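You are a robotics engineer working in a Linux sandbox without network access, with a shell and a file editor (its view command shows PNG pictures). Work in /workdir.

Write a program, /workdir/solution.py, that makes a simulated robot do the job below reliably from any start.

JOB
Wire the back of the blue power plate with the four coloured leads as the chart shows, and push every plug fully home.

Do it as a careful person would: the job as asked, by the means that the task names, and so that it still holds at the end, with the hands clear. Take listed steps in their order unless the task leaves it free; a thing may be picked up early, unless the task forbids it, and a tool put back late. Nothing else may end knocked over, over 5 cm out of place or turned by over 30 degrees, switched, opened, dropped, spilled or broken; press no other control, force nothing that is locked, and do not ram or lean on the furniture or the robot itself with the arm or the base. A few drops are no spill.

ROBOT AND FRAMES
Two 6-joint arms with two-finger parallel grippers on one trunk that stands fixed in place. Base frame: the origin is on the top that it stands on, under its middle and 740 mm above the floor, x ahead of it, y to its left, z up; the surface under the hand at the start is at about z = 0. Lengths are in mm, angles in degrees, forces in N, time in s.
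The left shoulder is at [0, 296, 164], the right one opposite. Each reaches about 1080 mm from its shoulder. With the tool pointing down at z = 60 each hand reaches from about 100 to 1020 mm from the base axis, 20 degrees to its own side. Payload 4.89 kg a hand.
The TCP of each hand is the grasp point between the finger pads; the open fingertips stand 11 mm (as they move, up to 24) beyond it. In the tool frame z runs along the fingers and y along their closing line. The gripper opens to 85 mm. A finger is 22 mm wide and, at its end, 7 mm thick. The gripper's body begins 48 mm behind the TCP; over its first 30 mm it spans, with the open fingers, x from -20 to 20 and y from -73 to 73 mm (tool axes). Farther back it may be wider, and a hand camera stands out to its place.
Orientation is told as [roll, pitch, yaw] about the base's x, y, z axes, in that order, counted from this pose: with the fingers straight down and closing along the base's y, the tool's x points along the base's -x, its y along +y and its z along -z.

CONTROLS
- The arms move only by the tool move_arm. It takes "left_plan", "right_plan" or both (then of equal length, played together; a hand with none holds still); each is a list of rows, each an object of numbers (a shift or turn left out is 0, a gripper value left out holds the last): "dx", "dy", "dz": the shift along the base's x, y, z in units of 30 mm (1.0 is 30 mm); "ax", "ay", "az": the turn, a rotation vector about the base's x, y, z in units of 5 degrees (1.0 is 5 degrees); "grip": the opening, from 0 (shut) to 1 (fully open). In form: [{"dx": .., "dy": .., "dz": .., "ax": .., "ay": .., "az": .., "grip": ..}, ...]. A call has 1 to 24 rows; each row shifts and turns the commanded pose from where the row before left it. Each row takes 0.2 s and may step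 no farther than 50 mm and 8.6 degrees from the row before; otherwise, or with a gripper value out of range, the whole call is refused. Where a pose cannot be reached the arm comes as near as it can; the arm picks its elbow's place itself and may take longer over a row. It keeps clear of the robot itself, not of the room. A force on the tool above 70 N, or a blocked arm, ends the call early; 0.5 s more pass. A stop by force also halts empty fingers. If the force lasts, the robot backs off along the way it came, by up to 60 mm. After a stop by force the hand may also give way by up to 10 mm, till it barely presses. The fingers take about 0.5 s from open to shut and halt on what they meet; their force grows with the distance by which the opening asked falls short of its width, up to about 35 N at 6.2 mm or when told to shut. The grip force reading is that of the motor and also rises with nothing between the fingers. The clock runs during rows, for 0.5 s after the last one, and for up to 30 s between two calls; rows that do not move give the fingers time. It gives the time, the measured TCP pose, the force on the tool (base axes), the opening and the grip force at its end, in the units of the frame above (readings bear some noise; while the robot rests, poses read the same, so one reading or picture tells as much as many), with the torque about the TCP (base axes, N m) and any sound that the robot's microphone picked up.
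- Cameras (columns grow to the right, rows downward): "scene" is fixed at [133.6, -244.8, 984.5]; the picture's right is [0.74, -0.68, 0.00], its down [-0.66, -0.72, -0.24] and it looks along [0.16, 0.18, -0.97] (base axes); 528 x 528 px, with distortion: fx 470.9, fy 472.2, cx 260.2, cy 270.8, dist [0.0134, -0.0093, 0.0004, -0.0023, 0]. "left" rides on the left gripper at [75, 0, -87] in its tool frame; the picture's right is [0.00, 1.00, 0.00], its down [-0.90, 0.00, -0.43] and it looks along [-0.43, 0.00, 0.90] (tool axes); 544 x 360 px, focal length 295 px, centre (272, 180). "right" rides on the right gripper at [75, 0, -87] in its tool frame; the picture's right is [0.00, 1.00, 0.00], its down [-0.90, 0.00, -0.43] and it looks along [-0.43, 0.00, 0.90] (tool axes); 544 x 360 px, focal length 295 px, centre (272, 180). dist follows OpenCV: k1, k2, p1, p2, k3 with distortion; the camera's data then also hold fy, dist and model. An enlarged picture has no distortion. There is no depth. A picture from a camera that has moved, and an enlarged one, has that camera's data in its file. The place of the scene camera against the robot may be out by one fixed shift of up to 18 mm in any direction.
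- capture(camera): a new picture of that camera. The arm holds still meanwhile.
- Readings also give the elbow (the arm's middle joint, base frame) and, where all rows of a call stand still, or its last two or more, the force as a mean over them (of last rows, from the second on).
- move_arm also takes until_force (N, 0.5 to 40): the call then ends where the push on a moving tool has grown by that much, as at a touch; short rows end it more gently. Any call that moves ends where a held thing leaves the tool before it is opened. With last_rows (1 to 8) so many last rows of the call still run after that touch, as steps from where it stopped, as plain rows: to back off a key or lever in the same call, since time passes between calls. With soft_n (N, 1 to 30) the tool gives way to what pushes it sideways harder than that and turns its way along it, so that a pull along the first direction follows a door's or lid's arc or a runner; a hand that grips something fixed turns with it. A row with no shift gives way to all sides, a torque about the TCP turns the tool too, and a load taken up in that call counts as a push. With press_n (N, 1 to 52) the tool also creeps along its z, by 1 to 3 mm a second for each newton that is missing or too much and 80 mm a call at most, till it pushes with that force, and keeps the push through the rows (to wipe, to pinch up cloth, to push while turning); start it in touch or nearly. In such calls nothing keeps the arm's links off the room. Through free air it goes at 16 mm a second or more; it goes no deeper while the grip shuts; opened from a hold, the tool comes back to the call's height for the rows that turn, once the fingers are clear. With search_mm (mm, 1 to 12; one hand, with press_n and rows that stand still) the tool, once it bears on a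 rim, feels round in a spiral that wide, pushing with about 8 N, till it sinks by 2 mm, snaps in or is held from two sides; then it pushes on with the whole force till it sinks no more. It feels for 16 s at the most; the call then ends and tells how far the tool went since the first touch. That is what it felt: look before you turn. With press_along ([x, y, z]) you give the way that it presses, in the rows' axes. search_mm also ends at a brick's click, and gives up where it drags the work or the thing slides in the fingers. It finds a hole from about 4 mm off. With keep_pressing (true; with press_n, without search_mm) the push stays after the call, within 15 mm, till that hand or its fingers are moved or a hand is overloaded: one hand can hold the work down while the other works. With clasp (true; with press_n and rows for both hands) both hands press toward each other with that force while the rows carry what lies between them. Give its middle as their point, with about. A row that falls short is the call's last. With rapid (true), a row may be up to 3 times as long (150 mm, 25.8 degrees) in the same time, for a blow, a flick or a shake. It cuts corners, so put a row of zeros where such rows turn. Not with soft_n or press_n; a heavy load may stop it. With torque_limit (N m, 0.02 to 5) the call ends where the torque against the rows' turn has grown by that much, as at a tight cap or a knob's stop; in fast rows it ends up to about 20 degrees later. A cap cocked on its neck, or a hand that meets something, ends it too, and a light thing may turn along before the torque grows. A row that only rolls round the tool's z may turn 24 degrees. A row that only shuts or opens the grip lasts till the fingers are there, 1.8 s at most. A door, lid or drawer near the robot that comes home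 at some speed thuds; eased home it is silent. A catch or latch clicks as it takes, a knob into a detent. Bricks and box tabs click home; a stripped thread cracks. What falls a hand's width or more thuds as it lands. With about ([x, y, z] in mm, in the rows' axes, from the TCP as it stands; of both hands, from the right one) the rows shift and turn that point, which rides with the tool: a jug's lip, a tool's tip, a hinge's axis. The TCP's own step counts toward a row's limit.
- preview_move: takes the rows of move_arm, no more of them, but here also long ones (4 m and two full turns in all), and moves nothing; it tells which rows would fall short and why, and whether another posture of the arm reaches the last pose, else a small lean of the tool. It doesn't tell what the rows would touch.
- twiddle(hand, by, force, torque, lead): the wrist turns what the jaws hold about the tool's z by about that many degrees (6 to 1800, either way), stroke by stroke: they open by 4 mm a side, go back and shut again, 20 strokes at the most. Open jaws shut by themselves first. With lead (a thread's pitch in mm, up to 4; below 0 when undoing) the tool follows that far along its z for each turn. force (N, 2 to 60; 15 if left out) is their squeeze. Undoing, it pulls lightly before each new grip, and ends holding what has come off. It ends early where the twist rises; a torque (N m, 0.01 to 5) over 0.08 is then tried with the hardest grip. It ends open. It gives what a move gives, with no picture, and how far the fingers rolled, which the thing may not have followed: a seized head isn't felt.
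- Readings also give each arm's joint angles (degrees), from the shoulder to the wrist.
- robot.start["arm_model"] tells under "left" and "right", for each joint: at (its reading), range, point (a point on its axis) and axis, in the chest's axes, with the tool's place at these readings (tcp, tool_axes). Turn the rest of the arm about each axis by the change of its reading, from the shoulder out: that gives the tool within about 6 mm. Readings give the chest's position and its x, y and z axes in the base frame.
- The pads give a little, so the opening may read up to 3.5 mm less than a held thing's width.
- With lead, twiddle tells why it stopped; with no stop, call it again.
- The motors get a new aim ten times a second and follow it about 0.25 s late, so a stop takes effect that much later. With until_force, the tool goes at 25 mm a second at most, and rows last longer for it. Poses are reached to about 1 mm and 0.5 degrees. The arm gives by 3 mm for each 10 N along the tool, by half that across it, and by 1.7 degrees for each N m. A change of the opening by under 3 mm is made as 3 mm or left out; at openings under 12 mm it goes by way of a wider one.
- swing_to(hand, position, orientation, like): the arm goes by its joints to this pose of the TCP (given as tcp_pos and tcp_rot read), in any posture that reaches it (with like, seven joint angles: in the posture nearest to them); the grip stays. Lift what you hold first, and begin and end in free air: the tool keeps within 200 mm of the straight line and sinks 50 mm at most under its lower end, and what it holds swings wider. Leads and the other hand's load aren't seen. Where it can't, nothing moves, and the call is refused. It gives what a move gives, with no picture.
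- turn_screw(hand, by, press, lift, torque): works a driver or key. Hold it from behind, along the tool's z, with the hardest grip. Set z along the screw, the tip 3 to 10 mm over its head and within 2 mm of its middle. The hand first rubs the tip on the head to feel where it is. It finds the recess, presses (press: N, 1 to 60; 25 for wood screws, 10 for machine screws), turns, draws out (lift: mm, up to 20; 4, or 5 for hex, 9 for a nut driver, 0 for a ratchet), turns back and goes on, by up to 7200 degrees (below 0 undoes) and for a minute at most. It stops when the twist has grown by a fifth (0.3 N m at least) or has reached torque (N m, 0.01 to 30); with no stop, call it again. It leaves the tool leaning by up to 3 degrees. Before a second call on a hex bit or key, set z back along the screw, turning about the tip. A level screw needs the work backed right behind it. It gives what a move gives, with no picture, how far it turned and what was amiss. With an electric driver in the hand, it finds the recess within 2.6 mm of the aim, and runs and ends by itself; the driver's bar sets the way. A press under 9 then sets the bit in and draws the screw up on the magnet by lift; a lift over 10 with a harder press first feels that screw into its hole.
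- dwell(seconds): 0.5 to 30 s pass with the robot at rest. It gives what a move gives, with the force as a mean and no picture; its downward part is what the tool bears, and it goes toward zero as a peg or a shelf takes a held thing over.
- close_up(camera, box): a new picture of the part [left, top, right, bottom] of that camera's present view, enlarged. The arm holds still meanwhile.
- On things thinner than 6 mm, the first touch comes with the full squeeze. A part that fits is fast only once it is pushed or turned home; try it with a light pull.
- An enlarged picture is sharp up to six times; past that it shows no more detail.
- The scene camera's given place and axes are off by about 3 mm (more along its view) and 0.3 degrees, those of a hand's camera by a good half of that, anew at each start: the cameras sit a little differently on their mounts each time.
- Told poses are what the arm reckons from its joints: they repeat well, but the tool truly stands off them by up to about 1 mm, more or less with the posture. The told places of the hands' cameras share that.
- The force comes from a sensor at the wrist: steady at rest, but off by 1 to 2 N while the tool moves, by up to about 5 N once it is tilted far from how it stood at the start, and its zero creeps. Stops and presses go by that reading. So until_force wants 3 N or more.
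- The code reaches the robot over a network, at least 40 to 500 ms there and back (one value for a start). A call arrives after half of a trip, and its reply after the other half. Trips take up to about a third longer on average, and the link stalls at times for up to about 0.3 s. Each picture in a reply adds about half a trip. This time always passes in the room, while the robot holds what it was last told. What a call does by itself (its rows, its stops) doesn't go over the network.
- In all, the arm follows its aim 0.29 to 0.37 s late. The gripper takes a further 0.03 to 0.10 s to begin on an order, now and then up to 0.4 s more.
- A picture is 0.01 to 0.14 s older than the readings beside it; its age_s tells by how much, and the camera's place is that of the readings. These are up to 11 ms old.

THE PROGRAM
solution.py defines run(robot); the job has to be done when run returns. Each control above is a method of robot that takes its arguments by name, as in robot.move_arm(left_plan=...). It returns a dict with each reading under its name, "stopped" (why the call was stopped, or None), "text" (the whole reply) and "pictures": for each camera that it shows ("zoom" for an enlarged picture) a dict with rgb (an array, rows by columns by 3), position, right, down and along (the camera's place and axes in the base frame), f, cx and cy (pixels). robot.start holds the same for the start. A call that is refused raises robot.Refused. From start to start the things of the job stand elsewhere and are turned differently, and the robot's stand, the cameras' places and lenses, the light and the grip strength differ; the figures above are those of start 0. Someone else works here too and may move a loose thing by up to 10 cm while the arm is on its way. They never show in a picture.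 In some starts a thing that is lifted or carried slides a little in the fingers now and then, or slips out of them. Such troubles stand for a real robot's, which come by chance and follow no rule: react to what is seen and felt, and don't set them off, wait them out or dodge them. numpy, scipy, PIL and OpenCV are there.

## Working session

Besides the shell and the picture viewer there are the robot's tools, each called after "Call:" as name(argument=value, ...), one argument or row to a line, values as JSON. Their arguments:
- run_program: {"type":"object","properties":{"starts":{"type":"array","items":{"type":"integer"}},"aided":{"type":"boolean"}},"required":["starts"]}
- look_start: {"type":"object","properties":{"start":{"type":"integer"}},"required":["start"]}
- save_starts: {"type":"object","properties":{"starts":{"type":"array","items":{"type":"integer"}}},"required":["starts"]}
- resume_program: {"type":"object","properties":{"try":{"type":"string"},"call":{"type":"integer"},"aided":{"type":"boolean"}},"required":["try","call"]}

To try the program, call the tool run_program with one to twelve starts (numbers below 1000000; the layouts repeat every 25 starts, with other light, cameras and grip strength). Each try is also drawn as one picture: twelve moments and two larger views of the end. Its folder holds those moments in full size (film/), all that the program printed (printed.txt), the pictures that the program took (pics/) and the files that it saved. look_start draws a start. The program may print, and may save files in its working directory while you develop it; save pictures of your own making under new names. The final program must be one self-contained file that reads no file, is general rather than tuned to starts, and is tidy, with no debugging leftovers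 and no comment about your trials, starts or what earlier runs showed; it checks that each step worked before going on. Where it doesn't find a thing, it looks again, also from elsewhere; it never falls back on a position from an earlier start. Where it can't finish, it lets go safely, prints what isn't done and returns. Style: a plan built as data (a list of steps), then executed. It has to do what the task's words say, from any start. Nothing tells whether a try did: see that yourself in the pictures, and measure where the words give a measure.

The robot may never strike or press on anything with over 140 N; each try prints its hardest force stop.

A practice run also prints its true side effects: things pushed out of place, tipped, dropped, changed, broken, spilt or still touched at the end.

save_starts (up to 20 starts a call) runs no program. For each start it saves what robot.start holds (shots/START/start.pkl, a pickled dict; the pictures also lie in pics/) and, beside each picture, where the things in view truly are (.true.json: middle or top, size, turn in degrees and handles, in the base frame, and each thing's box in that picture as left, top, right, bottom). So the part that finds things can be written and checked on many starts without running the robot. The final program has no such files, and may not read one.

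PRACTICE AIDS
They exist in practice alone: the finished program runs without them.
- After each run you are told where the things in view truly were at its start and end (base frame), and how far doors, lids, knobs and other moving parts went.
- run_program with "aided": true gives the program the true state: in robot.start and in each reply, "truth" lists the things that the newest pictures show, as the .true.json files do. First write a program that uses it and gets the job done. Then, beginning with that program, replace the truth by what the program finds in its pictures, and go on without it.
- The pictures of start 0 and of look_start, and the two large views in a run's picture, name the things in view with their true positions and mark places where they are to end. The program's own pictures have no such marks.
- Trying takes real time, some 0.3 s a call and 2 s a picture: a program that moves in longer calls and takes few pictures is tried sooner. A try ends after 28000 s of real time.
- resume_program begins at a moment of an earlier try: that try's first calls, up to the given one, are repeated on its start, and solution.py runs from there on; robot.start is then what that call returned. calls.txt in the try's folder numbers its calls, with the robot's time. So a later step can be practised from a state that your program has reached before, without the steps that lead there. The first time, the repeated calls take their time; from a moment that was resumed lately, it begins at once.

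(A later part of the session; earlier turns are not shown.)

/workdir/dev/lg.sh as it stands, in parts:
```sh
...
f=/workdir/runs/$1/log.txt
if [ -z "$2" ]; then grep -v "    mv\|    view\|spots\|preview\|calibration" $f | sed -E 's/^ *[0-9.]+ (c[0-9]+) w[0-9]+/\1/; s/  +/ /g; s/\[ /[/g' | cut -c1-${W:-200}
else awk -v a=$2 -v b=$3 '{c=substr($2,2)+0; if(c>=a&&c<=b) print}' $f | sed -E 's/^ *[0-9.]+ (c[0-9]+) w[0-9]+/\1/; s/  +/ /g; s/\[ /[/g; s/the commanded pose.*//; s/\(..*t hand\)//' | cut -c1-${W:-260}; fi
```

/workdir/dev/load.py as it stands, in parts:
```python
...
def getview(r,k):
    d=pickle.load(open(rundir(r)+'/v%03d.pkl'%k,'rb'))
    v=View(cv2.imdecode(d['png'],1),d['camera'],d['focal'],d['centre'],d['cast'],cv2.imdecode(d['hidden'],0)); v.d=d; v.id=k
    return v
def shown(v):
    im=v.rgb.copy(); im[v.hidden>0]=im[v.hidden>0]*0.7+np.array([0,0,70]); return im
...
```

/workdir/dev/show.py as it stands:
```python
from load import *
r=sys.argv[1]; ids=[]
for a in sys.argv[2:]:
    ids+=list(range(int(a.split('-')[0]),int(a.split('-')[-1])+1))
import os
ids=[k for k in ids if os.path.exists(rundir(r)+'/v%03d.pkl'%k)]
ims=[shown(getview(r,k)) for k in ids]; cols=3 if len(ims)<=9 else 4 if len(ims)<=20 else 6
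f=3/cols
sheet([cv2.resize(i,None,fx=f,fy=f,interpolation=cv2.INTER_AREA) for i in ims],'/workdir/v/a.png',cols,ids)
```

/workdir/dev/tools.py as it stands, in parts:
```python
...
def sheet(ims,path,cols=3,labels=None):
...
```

Call:
run_program(
  starts=[292,317,342,310,335,287,288,291,294,296,298,299],
)

```text
start 292: the program ran to its end; ended at 2259 s after 1141 calls; force stops 0; side effects: none; picture: runs/037_start292/film.png
truly, at the start (base frame, mm): red lead middle [356.0, -365.0, 12.0]; red plug middle [446.0, -452.0, 8.0], turned -70.0 degrees; green lead middle [278.0, -394.0, 9.0]; green plug middle [191.0, -521.0, 6.0], turned 87.0 degrees; green plug middle [398.0, -347.0, 8.0], turned 44.0 degrees; yellow lead middle [193.0, -820.0, 20.0]; yellow plug middle [135.0, -775.0, 6.0], turned -1.0 degrees; yellow plug middle [197.0, -790.0, 6.0], turned -113.0 degrees; black lead middle [466.0, -685.0, 5.0]; black plug middle [464.0, -588.0, 7.0], turned 9.0 degrees; black plug middle [456.0, -651.0, 9.0], turned 41.0 degrees; light bulb middle [459.0, -141.0, 41.0], turned -90.0 degrees; cable bush middle [454.0, -51.0, 11.0], turned -90.0 degrees; cable bush middle [454.0, 9.0, 11.0], turned -90.0 degrees; fuse board leaflet middle [628.0, 224.0, 133.0], turned -90.0 degrees; voltmeter middle [369.0, -6.0, 17.0], turned -110.0 degrees
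truly, at the end (base frame, mm): red lead middle [417.0, -467.0, 25.0]; red plug middle [371.0, -429.0, 54.0], turned -133.0 degrees; red plug middle [357.0, -505.0, 54.0], turned -121.0 degrees; green lead middle [395.0, -519.0, 30.0]; green plug middle [356.0, -589.0, 54.0], turned -106.0 degrees; green plug middle [339.0, -429.0, 54.0], turned -135.0 degrees; yellow lead middle [285.0, -527.0, 30.0]; yellow plug middle [320.0, -503.0, 54.0], turned -25.0 degrees; yellow plug middle [320.0, -572.0, 54.0], turned 90.0 degrees; black lead middle [327.0, -495.0, 59.0]; black plug middle [306.0, -428.0, 54.0], turned 61.0 degrees; black plug middle [320.0, -604.0, 54.0], turned 89.0 degrees; fuse board leaflet middle [628.0, 224.0, 133.0], turned -90.0 degrees
Setback in the step 'connect plug 1 of the black lead': the lead could only be laid in a handier place.
Setback in the step 'connect plug 2 of the black lead': the lead could only be laid in a handier place.
Setback in the step 'connect plug 2 of the red lead': the lead could only be laid in a handier place.
Setback in the step 'connect plug 1 of the green lead': the lead could only be laid in a handier place.
All steps are done.

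start 317: the program ran to its end; ended at 2884 s after 1405 calls; force stops 0; side effects: none; picture: runs/037_start317/film.png
truly, at the start (base frame, mm): red lead middle [356.0, -365.0, 12.0]; red plug middle [446.0, -452.0, 8.0], turned -70.0 degrees; red plug middle [244.0, -312.0, 6.0], turned -119.0 degrees; green lead middle [278.0, -394.0, 9.0]; green plug middle [191.0, -521.0, 6.0], turned 87.0 degrees; green plug middle [398.0, -347.0, 8.0], turned 44.0 degrees; yellow lead middle [193.0, -820.0, 20.0]; yellow plug middle [135.0, -775.0, 6.0], turned -1.0 degrees; yellow plug middle [197.0, -790.0, 6.0], turned -113.0 degrees; black lead middle [466.0, -685.0, 5.0]; black plug middle [464.0, -588.0, 7.0], turned 9.0 degrees; black plug middle [456.0, -651.0, 9.0], turned 41.0 degrees; light bulb middle [459.0, -141.0, 41.0], turned -90.0 degrees; cable bush middle [454.0, -51.0, 11.0], turned -90.0 degrees; lamp holder middle [369.0, -96.0, 24.0], turned -90.0 degrees; cable bush middle [454.0, 9.0, 11.0], turned -90.0 degrees
truly, at the end (base frame, mm): red lead middle [382.0, -423.0, 34.0]; red plug middle [370.0, -428.0, 54.0], turned 30.0 degrees; red plug middle [358.0, -504.0, 54.0], turned -83.0 degrees; green lead middle [392.0, -508.0, 40.0]; green plug middle [338.0, -429.0, 54.0], turned 120.0 degrees; green plug middle [357.0, -587.0, 54.0], turned -30.0 degrees; yellow lead middle [286.0, -528.0, 30.0]; yellow plug middle [321.0, -503.0, 54.0], turned -22.0 degrees; yellow plug middle [322.0, -572.0, 54.0], turned 92.0 degrees; black lead middle [258.0, -550.0, 73.0]; black plug middle [306.0, -429.0, 54.0], turned 116.0 degrees; black plug middle [322.0, -605.0, 54.0], turned 136.0 degrees; fuse board leaflet middle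 [628.0, 224.0, 133.0], turned -90.0 degrees
Setback in the step 'connect plug 1 of the black lead': the lead could only be laid in a handier place.
Setback in the step 'connect plug 1 of the black lead': the lead could only be laid in a handier place.
Something was heard to fall while the left hand moved.
Setback in the step 'connect plug 1 of the red lead': the lead slipped out of the fingers.
Setback in the step 'connect plug 2 of the red lead': the plug does not go in.
Setback in the step 'push home the plug of socket E': the plug stood proud.
Setback in the step 'push home the plug of inlet L': the plug stood proud.
All steps are done.

start 342: the program ran to its end; ended at 3653 s after 2375 calls; force stops 0; side effects: none; picture: runs/037_start342/film.png
truly, at the start (base frame, mm): red lead middle [356.0, -365.0, 12.0]; red plug middle [446.0, -452.0, 8.0], turned -70.0 degrees; red plug middle [244.0, -312.0, 6.0], turned -119.0 degrees; green lead middle [278.0, -394.0, 9.0]; green plug middle [191.0, -521.0, 6.0], turned 87.0 degrees; yellow lead middle [193.0, -820.0, 20.0]; yellow plug middle [135.0, -775.0, 6.0], turned -1.0 degrees; yellow plug middle [197.0, -790.0, 6.0], turned -113.0 degrees; black lead middle [466.0, -685.0, 5.0]; black plug middle [464.0, -588.0, 7.0], turned 9.0 degrees; black plug middle [456.0, -651.0, 9.0], turned 41.0 degrees; light bulb middle [459.0, -141.0, 41.0], turned -90.0 degrees; cable bush middle [454.0, -51.0, 11.0], turned -90.0 degrees; cable bush middle [454.0, 9.0, 11.0], turned -90.0 degrees; voltmeter middle [369.0, -6.0, 17.0], turned -110.0 degrees; lamp holder middle [369.0, -96.0, 24.0], turned -90.0 degrees
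truly, at the end (base frame, mm): red lead middle [370.0, -444.0, 61.0]; red plug middle [371.0, -431.0, 55.0], turned 164.0 degrees; red plug middle [356.0, -505.0, 54.0], turned -70.0 degrees; green lead middle [362.0, -489.0, 67.0]; green plug middle [354.0, -590.0, 55.0], turned -96.0 degrees; green plug middle [339.0, -430.0, 54.0], turned 120.0 degrees; yellow lead middle [278.0, -541.0, 62.0]; yellow plug middle [320.0, -504.0, 54.0], turned -35.0 degrees; yellow plug middle [319.0, -573.0, 54.0], turned 122.0 degrees; black lead middle [337.0, -552.0, 69.0]; black plug middle [308.0, -429.0, 54.0], turned -149.0 degrees; black plug middle [320.0, -604.0, 54.0], turned -68.0 degrees; fuse board leaflet middle [628.0, 224.0, 133.0], turned -90.0 degrees
Setback in the step 'connect plug 2 of the yellow lead': the lead is caught.
Setback in the step 'connect plug 2 of the yellow lead': the lead is caught.
Setback in the step 'connect plug 2 of the yellow lead': the lead is caught.
Setback in the step 'connect plug 1 of the black lead': the lead could only be laid in a handier place.
Setback in the step 'connect plug 2 of the black lead': the lead could only be laid in a handier place.
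Setback in the step 'connect plug 2 of the black lead': the lead could only be laid in a handier place.
Setback in the step 'connect plug 2 of the black lead': the plug is not in its terminal.
Setback in the step 'connect plug 2 of the black lead': the lead could only be laid in a handier place.
Setback in the step 'connect plug 2 of the black lead': the lead is caught.
Setback in the step 'push home the plug of inlet N': the lead is caught.
Setback in the step 'push home the plug of inlet N': the fingers did not close on the cord.
Setback in the step 'push home the plug of socket N': the plug is not in its terminal.
Setback in the step 'push home the plug of socket N': the lead could only be laid in a handier place.
Setback in the step 'push home the plug of socket N': the lead could only be laid in a handier place.
Setback in the step 'connect plug 2 of the red lead': the plug that is held out is not in sight.
Setback in the step 'connect plug 2 of the red lead': the lead could only be laid in a handier place.
Setback in the step 'connect plug 1 of the green lead': the lead could only be laid in a handier place.
Setback in the step 'connect plug 2 of the green lead': the lead could only be laid in a handier place.
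Setback in the step 'connect plug 2 of the green lead': the plug cannot be handed over.
Setback in the step 'push home the plug of inlet E': the plug stood proud.
Setback in the step 'connect plug 2 of the black lead': the plug cannot be handed over.
Setback in the step 'push home the plug of socket N': the plug stood proud.
All steps are done.

start 310: the program ran to its end; ended at 1887 s after 1099 calls; force stops 0; side effects: none; picture: runs/037_start310/film.png
truly, at the start (base frame, mm): red lead middle [310.0, -242.0, 23.0]; red plug middle [267.0, -165.0, 6.0], turned 170.0 degrees; red plug middle [240.0, -292.0, 6.0], turned -147.0 degrees; green lead middle [299.0, -299.0, 5.0]; green plug middle [370.0, -175.0, 6.0], turned 96.0 degrees; green plug middle [174.0, -375.0, 6.0], turned -170.0 degrees; yellow lead middle [94.0, -735.0, 4.0]; yellow plug middle [83.0, -706.0, 7.0], turned -66.0 degrees; yellow plug middle [189.0, -736.0, 6.0], turned 42.0 degrees; black lead middle [358.0, -623.0, 9.0]; black plug middle [253.0, -741.0, 7.0], turned -114.0 degrees; black plug middle [394.0, -528.0, 6.0], turned 24.0 degrees; light bulb middle [451.0, -91.0, 41.0], turned -96.0 degrees; cable bush middle [455.0, -1.0, 11.0], turned -96.0 degrees; lamp holder middle [366.0, -37.0, 24.0], turned -96.0 degrees; cable bush middle [462.0, 59.0, 11.0], turned -96.0 degrees
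truly, at the end (base frame, mm): red lead middle [364.0, -417.0, 37.0]; red plug middle [313.0, -442.0, 54.0], turned -113.0 degrees; red plug middle [335.0, -368.0, 55.0], turned -90.0 degrees; green lead middle [357.0, -406.0, 49.0]; green plug middle [304.0, -524.0, 54.0], turned -40.0 degrees; green plug middle [303.0, -365.0, 54.0], turned -142.0 degrees; yellow lead middle [287.0, -484.0, 60.0]; yellow plug middle [272.0, -505.0, 54.0], turned -52.0 degrees; yellow plug middle [276.0, -438.0, 54.0], turned 115.0 degrees; black lead middle [281.0, -409.0, 58.0]; black plug middle [267.0, -537.0, 54.0], turned 38.0 degrees; black plug middle [269.0, -360.0, 54.0], turned 70.0 degrees; fuse board leaflet middle [657.0, 255.0, 133.0], turned -96.0 degrees
Setback in the step 'connect plug 1 of the yellow lead': the lead could only be laid in a handier place.
Setback in the step 'connect plug 1 of the black lead': the lead could only be laid in a handier place.
Setback in the step 'push home the plug of inlet N': the plug stood proud.
All steps are done.

start 335: the program ran to its end; ended at 1989 s after 1200 calls; force stops 0; side effects: none; picture: runs/037_start335/film.png
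truly, at the start (base frame, mm): red lead middle [310.0, -242.0, 23.0]; red plug middle [267.0, -165.0, 6.0], turned 170.0 degrees; red plug middle [240.0, -292.0, 6.0], turned -147.0 degrees; green lead middle [299.0, -299.0, 5.0]; green plug middle [370.0, -175.0, 6.0], turned 96.0 degrees; green plug middle [174.0, -375.0, 6.0], turned -170.0 degrees; yellow lead middle [94.0, -735.0, 4.0]; yellow plug middle [83.0, -706.0, 7.0], turned -66.0 degrees; yellow plug middle [189.0, -736.0, 6.0], turned 42.0 degrees; black lead middle [358.0, -623.0, 9.0]; black plug middle [253.0, -741.0, 7.0], turned -114.0 degrees; black plug middle [394.0, -528.0, 6.0], turned 24.0 degrees; light bulb middle [451.0, -91.0, 41.0], turned -96.0 degrees; lamp holder middle [366.0, -37.0, 24.0], turned -96.0 degrees; shade ring middle [348.0, -115.0, 8.0], turned -96.0 degrees; voltmeter middle [375.0, 53.0, 17.0], turned -116.0 degrees
truly, at the end (base frame, mm): red lead middle [393.0, -406.0, 42.0]; red plug middle [313.0, -441.0, 54.0], turned -84.0 degrees; red plug middle [335.0, -367.0, 54.0], turned -66.0 degrees; green lead middle [314.0, -402.0, 61.0]; green plug middle [304.0, -524.0, 54.0], turned -20.0 degrees; green plug middle [301.0, -364.0, 54.0], turned 114.0 degrees; yellow lead middle [258.0, -479.0, 58.0]; yellow plug middle [272.0, -505.0, 54.0], turned -50.0 degrees; yellow plug middle [276.0, -437.0, 54.0], turned 65.0 degrees; black lead middle [274.0, -465.0, 66.0]; black plug middle [267.0, -538.0, 54.0], turned 132.0 degrees; black plug middle [270.0, -360.0, 54.0], turned 69.0 degrees; fuse board leaflet middle [657.0, 255.0, 133.0], turned -96.0 degrees
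Setback in the step 'connect plug 1 of the yellow lead': the lead could only be laid in a handier place.
Setback in the step 'connect plug 1 of the yellow lead': the lead slipped out of the fingers.
Setback in the step 'connect plug 1 of the yellow lead': the fingers did not close on the cord.
Setback in the step 'connect plug 1 of the black lead': the lead could only be laid in a handier place.
All steps are done.

start 287: the program ran to its end; ended at 2420 s after 1408 calls; force stops 0; side effects: none; picture: runs/037_start287/film.png
truly, at the start (base frame, mm): red lead middle [373.0, 122.0, 21.0]; red plug middle [369.0, 70.0, 6.0], turned -100.0 degrees; red plug middle [383.0, 199.0, 6.0], turned 68.0 degrees; green lead middle [512.0, 122.0, 11.0]; green plug middle [508.0, -9.0, 6.0], turned -93.0 degrees; green plug middle [529.0, 163.0, 7.0], turned -63.0 degrees; yellow lead middle [265.0, -429.0, 6.0]; yellow plug middle [170.0, -399.0, 6.0], turned 116.0 degrees; black lead middle [433.0, -146.0, 28.0]; black plug middle [489.0, -171.0, 6.0], turned 34.0 degrees; black plug middle [462.0, -107.0, 6.0], turned 75.0 degrees; wiring chart middle [644.0, -87.0, 133.0], turned -92.0 degrees; light bulb middle [475.0, 284.0, 41.0], turned -91.0 degrees; clamped power plate middle [336.0, -100.0, 25.0], turned -92.0 degrees; shade ring middle [374.0, 250.0, 8.0], turned -91.0 degrees
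truly, at the end (base frame, mm): red lead middle [395.0, -76.0, 43.0]; red plug middle [355.0, -87.0, 54.0], turned -17.0 degrees; red plug middle [372.0, -13.0, 54.0], turned -107.0 degrees; green lead middle [361.0, -67.0, 70.0]; green plug middle [353.0, -172.0, 54.0], turned -90.0 degrees; green plug middle [340.0, -11.0, 54.0], turned -48.0 degrees; yellow lead middle [348.0, -90.0, 59.0]; yellow plug middle [317.0, -155.0, 54.0], turned 58.0 degrees; yellow plug middle [319.0, -88.0, 54.0], turned -145.0 degrees; black lead middle [285.0, -129.0, 35.0]; black plug middle [317.0, -188.0, 54.0], turned 143.0 degrees; black plug middle [307.0, -10.0, 54.0], turned 28.0 degrees; fuse board leaflet middle [650.0, 645.0, 133.0], turned -91.0 degrees; cable bush middle [473.0, 434.0, 11.0], turned -91.0 degrees
Setback in the step 'connect plug 1 of the yellow lead': the lead slipped out of the fingers.
Setback in the step 'connect plug 1 of the black lead': the lead slipped out of the fingers.
Setback in the step 'connect plug 2 of the black lead': the lead slipped out of the fingers.
Setback in the step 'push home the plug of switch IN': the plug stood proud.
Setback in the step 'connect plug 2 of the green lead': the lead slipped out of the fingers.
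Something was heard to fall while the right hand moved.
Setback in the step 'connect plug 2 of the green lead': the lead slipped out of the fingers.
All steps are done.

start 288: the program ran to its end; ended at 1522 s after 857 calls; force stops 0; side effects: none; picture: runs/037_start288/film.png
truly, at the start (base frame, mm): red lead middle [450.0, -38.0, 3.0]; red plug middle [464.0, 62.0, 6.0], turned -4.0 degrees; red plug middle [466.0, -129.0, 7.0], turned -166.0 degrees; green lead middle [244.0, 124.0, 13.0]; green plug middle [167.0, 43.0, 6.0], turned -163.0 degrees; green plug middle [160.0, 173.0, 6.0], turned 18.0 degrees; yellow lead middle [363.0, -284.0, 11.0]; yellow plug middle [321.0, -389.0, 6.0], turned 115.0 degrees; yellow plug middle [428.0, -197.0, 6.0], turned 65.0 degrees; black lead middle [293.0, -216.0, 11.0]; black plug middle [201.0, -181.0, 6.0], turned -119.0 degrees; black plug middle [398.0, -131.0, 7.0], turned 3.0 degrees; wiring chart middle [612.0, -125.0, 133.0], turned -99.0 degrees; light bulb middle [496.0, 232.0, 41.0], turned -99.0 degrees; clamped power plate middle [316.0, -118.0, 25.0], turned -99.0 degrees; shade ring middle [392.0, 214.0, 8.0], turned -99.0 degrees
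truly, at the end (base frame, mm): red lead middle [375.0, -80.0, 50.0]; red plug middle [364.0, -36.0, 54.0], turned -85.0 degrees; red plug middle [337.0, -109.0, 54.0], turned -85.0 degrees; green lead middle [369.0, -83.0, 70.0]; green plug middle [332.0, -31.0, 54.0], turned -54.0 degrees; green plug middle [323.0, -192.0, 54.0], turned -84.0 degrees; yellow lead middle [240.0, -123.0, 33.0]; yellow plug middle [291.0, -170.0, 54.0], turned 66.0 degrees; yellow plug middle [300.0, -103.0, 54.0], turned 67.0 degrees; black lead middle [319.0, -137.0, 56.0]; black plug middle [286.0, -203.0, 54.0], turned -174.0 degrees; black plug middle [298.0, -26.0, 54.0], turned 99.0 degrees; cable bush middle [516.0, 381.0, 11.0], turned -99.0 degrees
All steps are done.

start 291: the program ran to its end; ended at 1827 s after 1026 calls; force stops 0; side effects: none; picture: runs/037_start291/film.png
truly, at the start (base frame, mm): red lead middle [426.0, 246.0, 17.0]; red plug middle [509.0, 197.0, 6.0], turned 158.0 degrees; red plug middle [340.0, 215.0, 6.0], turned -170.0 degrees; green lead middle [222.0, 64.0, 5.0]; green plug middle [220.0, -93.0, 6.0], turned 166.0 degrees; green plug middle [284.0, 203.0, 6.0], turned 175.0 degrees; yellow lead middle [426.0, -263.0, 17.0]; yellow plug middle [494.0, -204.0, 6.0], turned -54.0 degrees; yellow plug middle [373.0, -356.0, 6.0], turned -55.0 degrees; black lead middle [370.0, -7.0, 12.0]; black plug middle [245.0, -10.0, 7.0], turned 73.0 degrees; black plug middle [492.0, 13.0, 6.0], turned 63.0 degrees; wiring chart middle [643.0, -172.0, 133.0], turned -92.0 degrees; light bulb middle [484.0, 312.0, 41.0], turned -91.0 degrees; shade ring middle [383.0, 279.0, 8.0], turned -91.0 degrees; clamped power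 plate middle [356.0, -61.0, 25.0], turned -91.0 degrees
truly, at the end (base frame, mm): red lead middle [392.0, -36.0, 82.0]; red plug middle [391.0, 27.0, 54.0], turned -79.0 degrees; red plug middle [376.0, -49.0, 54.0], turned -78.0 degrees; green lead middle [408.0, -34.0, 45.0]; green plug middle [374.0, -133.0, 54.0], turned -76.0 degrees; green plug middle [359.0, 28.0, 54.0], turned -46.0 degrees; yellow lead middle [307.0, -94.0, 41.0]; yellow plug middle [338.0, -116.0, 54.0], turned 74.0 degrees; yellow plug middle [338.0, -48.0, 54.0], turned 87.0 degrees; black lead middle [321.0, -82.0, 66.0]; black plug middle [325.0, 28.0, 54.0], turned 83.0 degrees; black plug middle [338.0, -149.0, 54.0], turned 119.0 degrees; fuse board leaflet middle [659.0, 673.0, 133.0], turned -91.0 degrees; cable bush middle [482.0, 462.0, 11.0], turned -91.0 degrees; light bulb middle [484.0, 312.0, 41.0], turned -91.0 degrees; cable bush middle [480.0, 402.0, 11.0], turned -91.0 degrees
Setback in the step 'connect plug 1 of the black lead': the lead is caught.
Setback in the step 'connect plug 2 of the red lead': the plug cannot be handed over.
All steps are done.

start 294: the program ran to its end; ended at 1504 s after 958 calls; force stops 0; side effects: none; picture: runs/037_start294/film.png
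truly, at the start (base frame, mm): red lead middle [241.0, 171.0, 14.0]; red plug middle [266.0, 255.0, 6.0], turned -131.0 degrees; red plug middle [270.0, 214.0, 6.0], turned 178.0 degrees; green lead middle [453.0, 181.0, 4.0]; green plug middle [389.0, 194.0, 7.0], turned 112.0 degrees; green plug middle [460.0, 221.0, 8.0], turned 112.0 degrees; yellow lead middle [267.0, -151.0, 27.0]; yellow plug middle [245.0, -187.0, 6.0], turned 129.0 degrees; yellow plug middle [250.0, -225.0, 6.0], turned 157.0 degrees; black lead middle [453.0, -278.0, 10.0]; black plug middle [535.0, -336.0, 6.0], turned 20.0 degrees; black plug middle [522.0, -276.0, 6.0], turned 132.0 degrees; wiring chart middle [613.0, 34.0, 133.0], turned -86.0 degrees; light bulb middle [422.0, 349.0, 41.0], turned -86.0 degrees; shade ring middle [325.0, 307.0, 8.0], turned -86.0 degrees; cable bush middle [411.0, 438.0, 11.0], turned -86.0 degrees
truly, at the end (base frame, mm): red lead middle [409.0, 32.0, 28.0]; red plug middle [347.0, -17.0, 54.0], turned -94.0 degrees; red plug middle [350.0, 61.0, 54.0], turned -69.0 degrees; green lead middle [368.0, -7.0, 43.0]; green plug middle [316.0, 57.0, 54.0], turned 53.0 degrees; green plug middle [358.0, -100.0, 54.0], turned -97.0 degrees; yellow lead middle [255.0, -60.0, 27.0]; yellow plug middle [309.0, -21.0, 54.0], turned 83.0 degrees; yellow plug middle [320.0, -89.0, 54.0], turned 85.0 degrees; black lead middle [249.0, -42.0, 28.0]; black plug middle [284.0, 52.0, 54.0], turned 94.0 degrees; black plug middle [325.0, -120.0, 54.0], turned 53.0 degrees; light bulb middle [422.0, 349.0, 41.0], turned -86.0 degrees
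Setback in the step 'connect plug 1 of the red lead': the lead could only be laid in a handier place.
Setback in the step 'connect plug 1 of the red lead': the lead slipped out of the fingers.
All steps are done.

start 296: the program ran to its end; ended at 1813 s after 1071 calls; force stops 0; side effects: none; picture: runs/037_start296/film.png
truly, at the start (base frame, mm): red lead middle [457.0, -122.0, 4.0]; red plug middle [483.0, -8.0, 9.0], turned 48.0 degrees; red plug middle [453.0, -242.0, 6.0], turned 86.0 degrees; green lead middle [365.0, 68.0, 8.0]; green plug middle [392.0, 88.0, 9.0], turned 56.0 degrees; yellow lead middle [199.0, -303.0, 14.0]; yellow plug middle [235.0, -332.0, 6.0], turned -169.0 degrees; yellow plug middle [229.0, -372.0, 6.0], turned -112.0 degrees; black lead middle [337.0, -433.0, 15.0]; black plug middle [305.0, -480.0, 6.0], turned -34.0 degrees; black plug middle [400.0, -526.0, 6.0], turned 116.0 degrees; wiring chart middle [627.0, -222.0, 133.0], turned -94.0 degrees; clamped power plate middle [339.0, -194.0, 25.0], turned -95.0 degrees; light bulb middle [493.0, 168.0, 41.0], turned -95.0 degrees; shade ring middle [390.0, 142.0, 8.0], turned -95.0 degrees; selector knob middle [297.0, 152.0, 11.0], turned -70.0 degrees
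truly, at the end (base frame, mm): red lead middle [407.0, -147.0, 37.0]; red plug middle [360.0, -184.0, 54.0], turned -95.0 degrees; red plug middle [381.0, -110.0, 54.0], turned -110.0 degrees; green lead middle [344.0, -172.0, 54.0]; green plug middle [352.0, -268.0, 54.0], turned -80.0 degrees; green plug middle [347.0, -108.0, 54.0], turned 130.0 degrees; yellow lead middle [268.0, -200.0, 37.0]; yellow plug middle [318.0, -248.0, 54.0], turned 57.0 degrees; yellow plug middle [322.0, -181.0, 54.0], turned 69.0 degrees; black lead middle [261.0, -196.0, 40.0]; black plug middle [315.0, -280.0, 54.0], turned 25.0 degrees; black plug middle [315.0, -104.0, 54.0], turned 89.0 degrees; fuse board leaflet middle [695.0, 516.0, 133.0], turned -95.0 degrees
Setback in the step 'connect plug 1 of the yellow lead': the plug that is held out is not in sight.
Setback in the step 'connect plug 1 of the red lead': the lead slipped out of the fingers.
Setback in the step 'connect plug 2 of the red lead': the lead could only be laid in a handier place.
Setback in the step 'connect plug 2 of the red lead': the lead could only be laid in a handier place.
All steps are done.

start 298: the program ran to its end; ended at 2987 s after 1506 calls; force stops 0; side effects: none; picture: runs/037_start298/film.png
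truly, at the start (base frame, mm): red lead middle [157.0, -11.0, 13.0]; red plug middle [131.0, -127.0, 10.0], turned -175.0 degrees; red plug middle [205.0, 102.0, 6.0], turned 92.0 degrees; green lead middle [159.0, -109.0, 4.0]; green plug middle [160.0, 31.0, 6.0], turned 49.0 degrees; green plug middle [215.0, -119.0, 6.0], turned -71.0 degrees; yellow lead middle [448.0, -338.0, 7.0]; yellow plug middle [441.0, -377.0, 7.0], turned -176.0 degrees; yellow plug middle [475.0, -260.0, 6.0], turned 54.0 degrees; black lead middle [323.0, -150.0, 33.0]; black plug middle [237.0, -217.0, 6.0], turned 102.0 degrees; black plug middle [455.0, -139.0, 6.0], turned 23.0 degrees; clamped power plate middle [347.0, -118.0, 25.0], turned -85.0 degrees; wiring chart middle [638.0, -107.0, 133.0], turned -86.0 degrees; shade ring middle [335.0, 222.0, 8.0], turned -85.0 degrees; light bulb middle [431.0, 266.0, 41.0], turned -85.0 degrees
truly, at the end (base frame, mm): red lead middle [428.0, -51.0, 35.0]; red plug middle [372.0, -27.0, 54.0], turned -72.0 degrees; red plug middle [365.0, -104.0, 54.0], turned -70.0 degrees; green lead middle [419.0, -127.0, 31.0]; green plug middle [340.0, -31.0, 54.0], turned -128.0 degrees; green plug middle [373.0, -188.0, 54.0], turned -102.0 degrees; yellow lead middle [315.0, -193.0, 47.0]; yellow plug middle [336.0, -176.0, 54.0], turned 102.0 degrees; yellow plug middle [328.0, -109.0, 54.0], turned 163.0 degrees; black lead middle [299.0, -143.0, 50.0]; black plug middle [306.0, -33.0, 54.0], turned 78.0 degrees; black plug middle [339.0, -206.0, 55.0], turned 65.0 degrees; fuse board leaflet middle [565.0, 645.0, 133.0], turned -85.0 degrees
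Something was heard to fall while the left hand moved.
Setback in the step 'connect plug 1 of the black lead': the lead is caught.
Setback in the step 'connect plug 1 of the black lead': the lead is caught.
Setback in the step 'push home the plug of socket N': the plug stood proud.
Setback in the step 'push home the plug of socket N': the plug stood proud.
Setback in the step 'connect plug 2 of the red lead': the plug cannot be handed over.
Setback in the step 'connect plug 2 of the green lead': the lead could only be laid in a handier place.
Setback in the step 'push home the plug of socket N': the plug stood proud.
All steps are done.

start 299: the simulator could not run this start; take another
```

```bash
cd /workdir/dev; for a in "310:inlet L" "342:inlet L" "342:socket E" "298:socket N"; do r=${a%%:*}; t=${a#*:}; echo "== $a"; grep -E "pressed $t|deliver $t|seated" ../runs/037_start$r/log.txt | grep -A1 -E "$t" | grep -v "^--" | sed -E 's/^ *[0-9.]+ //; s/ w[0-9]+//; s/  +/ /g' | cut -c1-130 | tail -7; done
```

```text
== 310:inlet L
c724 deliver inlet L 90
c740 pressed inlet L 1.46 -0.44
c745 pressed inlet L -0.14 -0.44
c989 seated [224, 225, 226] black 0.73 [0.84 0.78 0.25 0.99] d [-0.01 -0.79 0.44] [2.33 2.12 0.24]
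c1045 pressed inlet L 3.09 3.09
c1054 seated [235, 236, 237] red 0.72 [0.8 0.97 0.25 0.76] d [ 1.04 -0.3 0.71] [1.61 1.25 5.34]
== 342:inlet L
c1486 deliver inlet L -15
c1539 pressed inlet L -0.09 -1.29
c1544 pressed inlet L -0.99 -1.39
c2016 seated [516, 517, 518] green 0.73 [0.88 0.7 0.25 0.98] d [-0.5 -0.26 1.19] [ -1.5 1.46 179. ]
c2308 pressed inlet L 2.01 2.01
c2317 seated [579, 580, 581] red 0.72 [0.83 0.74 0.25 0.95] d [ 0.1 -2.96 -0.18] [0.9 0.94 1.18]
== 342:socket E
c1699 deliver socket E 75
c1725 pressed socket E 1.56 -1.64
c2016 seated [516, 517, 518] green 0.73 [0.88 0.7 0.25 0.98] d [-0.5 -0.26 1.19] [ -1.5 1.46 179. ]
c2074 pressed socket E -1.14 -1.24
c2263 seated [569, 570, 571] black 0.63 [0.67 0.65 0.25 0.99] d [-2.34 -0.46 0.31] [ 8.54 -0.29 -178.89]
c2331 pressed socket E 2.76 2.76
c2340 seated [582, 583, 584] green 0.7 [0.89 0.64 0.25 0.8 ] d [-2.79 -1.44 0.59] [ 0.3 -0.62 10.11]
== 298:socket N
c892 pressed socket N 6.15 1.85
c897 pressed socket N 2.35 1.35
c906 seated [209, 210, 211] black 0.78 [0.96 0.77 0.25 0.99] d [-1.08 0.08 0.78] [ 0.96 -0.25 -0.17]
c1404 pressed socket N 3.15 1.65
c1413 seated [322, 323, 324] black 0.79 [0.94 0.82 0.25 0.99] d [-0.55 -0.1 1.12] [ 1.21 1.26 -0.05]
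c1446 pressed socket N 5.15 1.25
c1451 pressed socket N 1.65 0.85
```

```bash
cd /workdir/runs && ls -la --time-style=+%H:%M 037_start299 2>&1 | head -5; ls -ld --time-style=+%H:%M 037_start*/ | awk '{print $6,$7}' | tr '\n' ' '; for d in 037_start*; do [ -f $d/log.txt ] && tail -1 $d/log.txt | awk '{printf "%s ", $3}'; done; ls -l --time-style=+%H:%M ../solution.py; cd ../dev; python3 - <<'E'
from load import *
ims=[]
for r,ks in (('037_start310',(235,236,237)),('037_start342',(579,580,581,582,583,584)),('037_start298',(322,323,324))):
    for k in ks: ims.append(shown(getview(r,k))[40:320,112:432])
sheet(ims,'/workdir/v/a.png',6,list(range(len(ims))))
E
```

```text
total 271060
drwxr-xr-x   4 agent agent   36864 20:41 .
drwxr-xr-x 156 agent agent    4096 16:50 ..
drwxr-xr-x   2 agent agent  253952 22:20 .link
-rw-r--r--   1 agent agent 1650520 16:51 bench.pkl
17:51 037_start287/ 17:28 037_start288/ 17:37 037_start291/ 17:48 037_start292/ 17:27 037_start294/ 17:33 037_start296/ 18:09 037_start298/ 20:41 037_start299/ 17:44 037_start310/ 18:02 037_start317/ 17:42 037_start335/ 18:35 037_start342/ w3632 w2264 w2808 w3453 w2220 w2595 w4717 w13906 w3252 w4296 w3144 w6248 -rw-r--r-- 1 agent agent 142553 16:49 ../solution.py
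```

View /workdir/v/a.png

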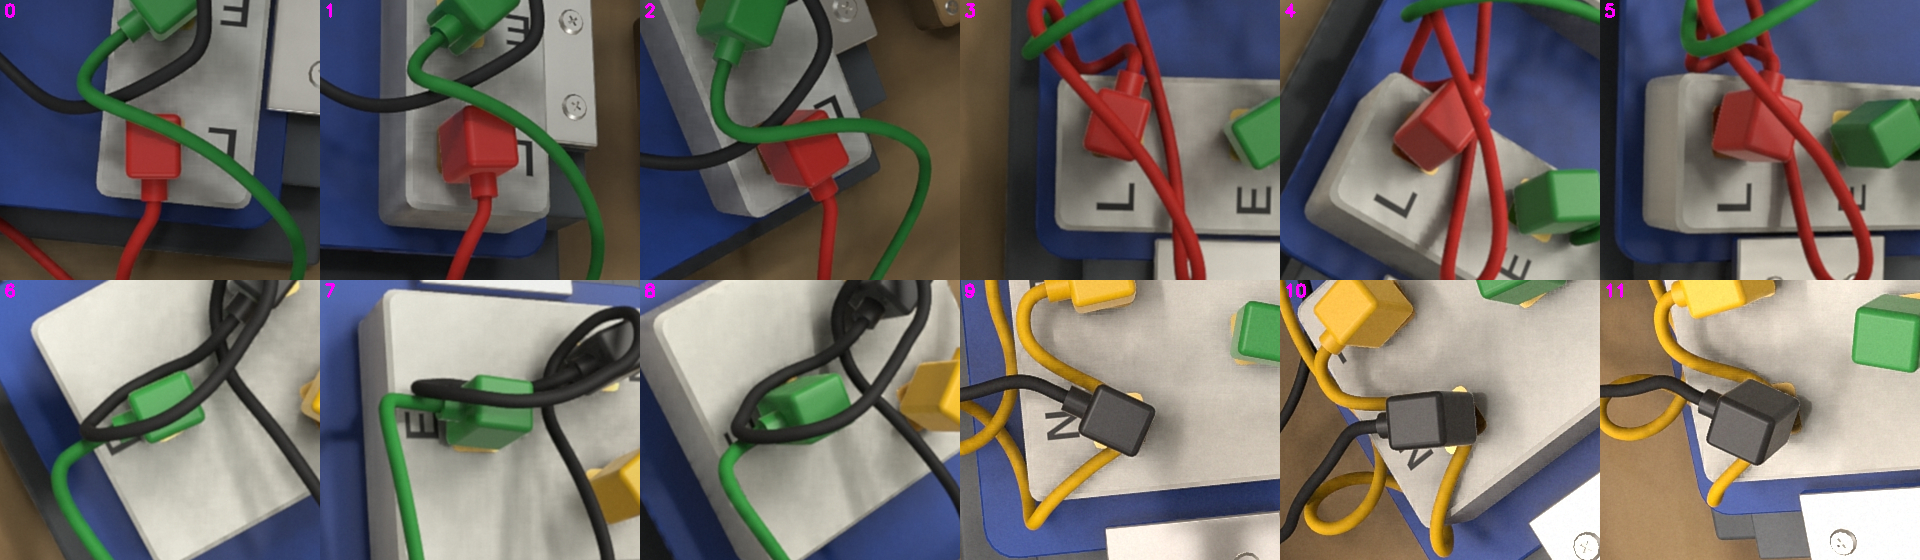

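```bash
cd /workdir/dev && python3 lg.py 037_start299 | cut -c1-330 | head -24; python3 lg.py 037_start299 | wc -l; tail -3 ../runs/037_start299/log.txt | cut -c1-250; grep SETBACK ../runs/037_start299/log.txt | sed 's/.*SETBACK//' | sort | uniq -c
```

```text
037_start299 
c33 MAP THE BENCH: 
c51 YELLOW1: ex24:0.89(145,-89,6) ex27:0.85(183,-84,5) {R p5.7 [183 -85] PIN-23 t9 o14 m5.0 [-150 55] s15} o4.0 held31:0.76 P(-80,-125) s15 switchOUT-75 ins(1,0,2)S pr-0.2(+2.3) 
c150 YELLOW2: ex47:0.79(-56,-153,9)~ {L p6.8 [-56 -153] cord19 t17 m6.8 [0 -110] s15} <c196 rce': 7 22.0  3 : changed> o2.0(dz4) held51:0.78[1,-3,-5,8,-24,-1] s15 socketL-60 ins(1,0,0)S pr-0.1(+1.4)  pr-0.2  pr-0.1 
c249 BLACK1: ex67:0.76(271,-6,5) ex70:0.77(258,42,6) {R p1.0 [271 -7] PIN24 t1 m3.2 [-150 55] s0} o4.0 P(0,-215) s0 inletN-105 ins(1,-0,2)S pr-0.1 
c341 BLACK2: ex88:0.75(9,-252,5) {L p4.3 [10 -253] PIN22 t0 m5.4 [-50 -150] s0} <c387 rce': 7 22.4  3 : changed> o4.0(dz3) held92:0.70[2,2,0,-38,-2,-1] s0 socketN-120 ins(1,0,1)S pr-0.2(+1.0)  pr-0.2  pr0.1 
c440 RED1: ex108:0.88(-4,-104,5) ex111:0.89(-190,-98,5) {R p0.0 [-190 -99] PIN22 t2 m2.9 [-150 55] s0} o4.0 P(0,130) s0 switchIN90 ins(1,-0,2)S pr0.0(+1.5) 
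c530 RED2: ex129:0.80(-3,169,11)~ {R p1.7 [-4 170] PIN19 t9 m5.4 [50 110] s-15} o4.0 TW-127 s-15 inletL-15 ins(-0,-2,0)S pr-0.3  pr-0.2  pr-0.1 
c620 GREEN1: ex147:0.83(-287,-59,6) ex150:0.79(-70,97,5) {L p0.0 [-71 98] PIN22 t2 m2.9 [-150 55] s0} o4.0 <c678 rce': 9 0.0  2 : the held thing left the tool> !c678 laid left [-62. 119. 64.] 0.0 !c680 the lead slipped out of the fingers 
c680 GREEN1: ex163:0.82(-288,-59,5) ex166:0.80(-69,96,5) {L p0.2 [-288 -60] PIN22 t1 m4.2 [-150 55] s0} o4.0 P(-120,130) s0 socketE105 ins(-0,-1,1)S pr0.1 
c773 GREEN2: ex184:0.66(-147,166,6)~ {L p5.5 [-147 166] cord15 t14 m4.7 [-100 110] s-15} o1.6 held188:0.74[4,2,0,-1,-9,8] TW-144 s0 inletE120 ins(-0,0,3)S pr-0.0(+2.7)  pr0.2  pr-8.1(+26.1) !c868 the plug is not in its terminal  ex204:0.78(93,22,59)~ {R p4.2 [94 23] cord23 t4 LAY} <c910 rce': 7 22.4  2 : changed> o0.0(dz15) !c91
c965 LOOK THE PLATE OVER:  pr-inf !c979 the plug is not in its terminal  ex233:0.74(76,-11,58)~ {L p16.3 [76 -11] cord-6 t44 o14 LAY} o2.0 <c1028 rce': 9 2.0  2 : changed> !c1029 laid left [48. -60. 63.] 2.0  ex246:0.75(76,-11,58)~ {L p16.6 [76 -11] cord30 t1 o14 LAY} o2.8(dz2) <c1080 rce': 9 2.8  2 : changed> !c1081 laid left [
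c1723 GREEN2: ex412:0.77(43,-71,59)~ {L p0.2 [44 -72] DIRECT! t14 o23 s-15} o12.4 socketE105 <c1771 rce': 9 12.4  1 : changed> <c1773 rce': 9 12.4  1 : changed> !c1775 laid left [39. -69. 84.] 12.0 !c1777 the lead is caught 
c1777 GREEN2: ex425:0.79(43,-73,60)~ {L p0.2 [44 -74] DIRECT! t14 o23 s-15} o12.4 socketE105 <c1825 rce': 9 12.4  1 : changed> <c1827 rce': 9 12.0  1 : changed> !c1829 laid left [39. -69. 84.] 12.0 !c1831 the lead is caught 
c1831 GREEN2: ex438:0.78(43,-73,61)~ {L p0.2 [44 -74] DIRECT! t15 o23 s-15} o12.0 socketE105 <c1880 rce': 9 12.0  1 : changed> <c1882 rce': 9 12.0  1 : changed> !c1884 laid left [39. -69. 84.] 12.0 !c1886 the lead is caught 
c1886 GREEN2: ex451:0.79(43,-73,62)~ {L p0.2 [44 -74] DIRECT! t15 o23 s-15} o12.0 socketE105 <c1935 rce': 9 12.0  1 : changed> <c1937 rce': 9 12.0  1 : changed> !c1939 laid left [39. -69. 82.] 12.0 !c1941 the lead is caught 
c1941 GREEN2: ex464:0.77(44,-74,58)~ {L p0.2 [44 -74] DIRECT! t15 o23 s-15} o12.0 socketE105 <c1990 rce': 9 12.0  1 : changed> <c1992 rce': 9 12.0  1 : changed> !c1994 laid left [39. -70. 80.] 12.0 !c1996 the lead is caught  pr-inf !c2000 the plug is not in its terminal  ex477:0.74(-100,-8,60)~ ex480:0.79(43,-74,58)~ P(-120,130)
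c2555 LOOK THE PLATE OVER: 
c2564 YELLOW1: ex620:0.80(-16,-154,6) ex623:0.87(-118,-155,6) {L p3.8 [-118 -156] PIN22 t1 o14 m3.8 [-150 55] s0} <c2620 rce': 7 13.6  3 : changed> o4.0(dz2) P(0,-185) s0 socketL-120 ins(2,5,-39)? ins(0,7,-39)? P(0,-215) !c2667 laid right [-140. -125. 40.] 12.0 !c2669 the plug does not go in 
c2669 YELLOW1: ex645:0.81(-160,-140,8) ex648:0.82(-60,-195,9)~ {L p0.8 [-60 -196] PIN22 t19 m4.4 [-150 55] s-15} o4.0 bp652:0.45[0,0,0,1,0,0] held652:0.68[2,2,4,57,5,-20] P(20,-155) s0 socketL-120 ins(2,5,-42)? ins(0,6,-42)? P(-160,-125) <c2776 rce': 9 12.0  9 : changed> !c2778 tug 70 1 [227. -117. 129.] [227. -117. 129.] !c2779
c2782 YELLOW1: ex672:0.82(-207,-122,8)~ ex675:0.80(-69,-160,8) {L p0.0 [-208 -122] PIN22 t0 m3.6 [-150 55] s0} o4.0 P(-20,-155) s-15 socketL-150 ins(-2,-9,-41)? ins(3,-14,-41)? P(20,-140) <c2886 rce': 9 12.0  12 : changed> !c2888 tug 70 1 [242. -117. 129.] [242. -117. 129.] !c2889 tug -70 2 [-187. -143. 174.] [-187. -143. 174.] 
c2892 YELLOW1: ex697:0.84(-188,-128,6) ex700:0.55(-19,-109,17)~ ex703:0.53(-18,-108,16)~ P(0,-155) {R p4.7 [-19 -109] DIRECT! t28 o23 s15} <c2952 rce': 7 22.8  3 : changed> o0.0(dz6) !c2955 the fingers did not close on the cord 
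c2955 YELLOW1: ex716:0.85(-188,-127,6) {L p1.0 [-189 -127] PIN22 t5 m3.7 [-150 55] s0} o4.0 held720:0.69[2,-2,5,77,18,-18] P(0,-155) s15 socketL-135 ins(4,-2,-32)S ins(3,1,-32)S P(20,-140) !c3056 laid right [-100. -140. 40.] 12.0 !c3058 the plug does not go in 
c3058 YELLOW2: ex740:0.83(-118,-139,10)~ ex743:0.78(75,-171,11)~ {R p2.0 [76 -171] PIN23 t37 m2.9 [-150 55] s0} <c3109 rce': 7 22.0  2 : changed> o0.0(dz14) !c3112 the fingers did not close on the cord 
31
9661.0 c4332 w13903    mv r 5  [424.9, -47.8, 162.4] [22.6, 7.8, 130.9] F [-2.0, 0.5, -0.6] [-0.1, -0.24, 0.13] o 85.2
9661.0 c4333 w13903    view 1046 right [490.63 -73.54 252.55] [-0.47  0.01 -0.88] 538
9661.0 c4333 w13906 examine [1044, 1045, 1046] black 0.39 [0.46 0.22 0.2  0.7 ] at [-67.7   7.3  34.5] pin [-0.48  0.37 -0.79] boot [-0.51  0.62  0.6 ]
      6  the fingers did not close on the cord
      4  the lead could only be laid in a handier place
     16  the lead is caught
      1  the lead slipped out of the fingers
     13  the plug does not go in
      8  the plug is not in its terminal
```

```bash
cd /workdir/dev && L=../runs/037_start299/log.txt; grep -E " c(86[2-8]) " $L | sed -E 's/^ *[0-9.]+ //; s/ w[0-9]+ +/ /' | cut -c1-200; grep -nE "heard: (thud|pop)|70 N|LOST|leant" $L | sed -E 's/^[0-9]+: *[0-9.]+ //; s/ w[0-9]+ +/ /' | cut -c1-190 | head -14; awk '/STEP look|LOST/{print $2,$4,$5}' $L | tr '\n' ' '; python3 show.py 037_start299 181 193 201 204 230 409 474 608 617 >/dev/null; python3 -c "
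import cv2; im=cv2.imread('/workdir/v/a.png'); cv2.imwrite('/workdir/v/a.png',cv2.resize(im,None,fx=.85,fy=.85,interpolation=cv2.INTER_AREA))"
```

```text
c862 mv r 5 {'press_n': 46, 'press_along': [0, 0, -1]} [368.1, -57.4, 92.1] [-0.1, 0.1, 0.1] F [-10.4, -6.4, 44.7] [-0.28, 0.17, 0.0] o 1.6
c863 mv r 3  [367.5, -58.3, 135.1] [-0.1, 0.2, 0.1] F [-0.7, 0.8, -0.6] [-0.11, -0.09, -0.01] o 1.6
c863 pressed inlet E 0.69 0.19
c863 STEP push home the plug of socket E
c865 mv r 7  [395.4, -207.3, 120.6] [2.4, 0.1, 0.4] F [-1.6, 36.5, 0.3] [0.81, 0.04, 0.16] o 2.0
c866 mv r 5 {'until_force': 5} [393.8, -200.7, 109.8] [4.0, 0.4, 0.9] F [-1.7, 36.2, -3.7] [0.83, 0.18, 0.16] o 2.0 stopped in row 3 (right hand): the force on the tool changed by as much as was asked
c867 mv r 5 {'press_n': 46, 'press_along': [0, 0, -1]} [394.8, -201.7, 83.7] [3.9, 0.2, 0.9] F [-2.0, 30.6, 0.8] [0.75, 0.08, 0.15] o 1.6
c868 mv r 3  [393.5, -203.1, 138.8] [3.5, 0.5, 0.8] F [-2.1, 27.5, -4.5] [0.53, 0.15, 0.11] o 1.6
c868 pressed socket E 17.98 -8.12
c868 SETBACK the plug is not in its terminal
c868 STEP push home the plug of socket E
c1150 mv l 10 {'until_force': 11} [367.2, -155.2, 86.1] [-2.7, -0.9, -145.1] F [-1.7, 1.6, 6.9] [0.06, 0.01, 0.05] o 12.0 heard: pop stopped in row 1 (left hand): the force on the tool chang
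c1242 mv l 9 {'until_force': 11} [301.1, -174.7, 83.1] [-2.4, 14.6, -65.5] F [0.1, 4.2, 5.0] [0.14, -0.12, 0.02] o 12.0 heard: pop stopped in row 1 (left hand): the force on the tool changed
c1591 mv l 12 {'until_force': 11} [257.1, -271.8, 267.0] [0.1, 0.1, -140.5] F [-0.6, 1.5, -0.8] [-0.21, -0.13, 0.04] o 12.0 heard: pop
c2062 mv l 14 {'until_force': 11} [239.5, 140.1, 182.8] [-0.2, -1.5, -108.8] F [1.4, -8.0, -3.4] [-0.3, -0.18, 0.1] o 12.0 heard: pop stopped in row 10 (left hand): the force on the tool cha
c2138 mv l 11 {'until_force': 11} [287.6, -303.1, 354.4] [-0.1, -0.4, -131.8] F [-0.1, 0.9, -2.1] [-0.15, -0.05, 0.01] o 12.0 heard: pop
c3279 mv r 20 {'until_force': 20} [366.9, -209.2, 99.1] [0.6, -16.1, 137.7] F [-1.2, -1.5, -0.9] [0.21, -0.08, -0.02] o 12.0 heard: thud
c965 STEP look c2555 STEP look 
```

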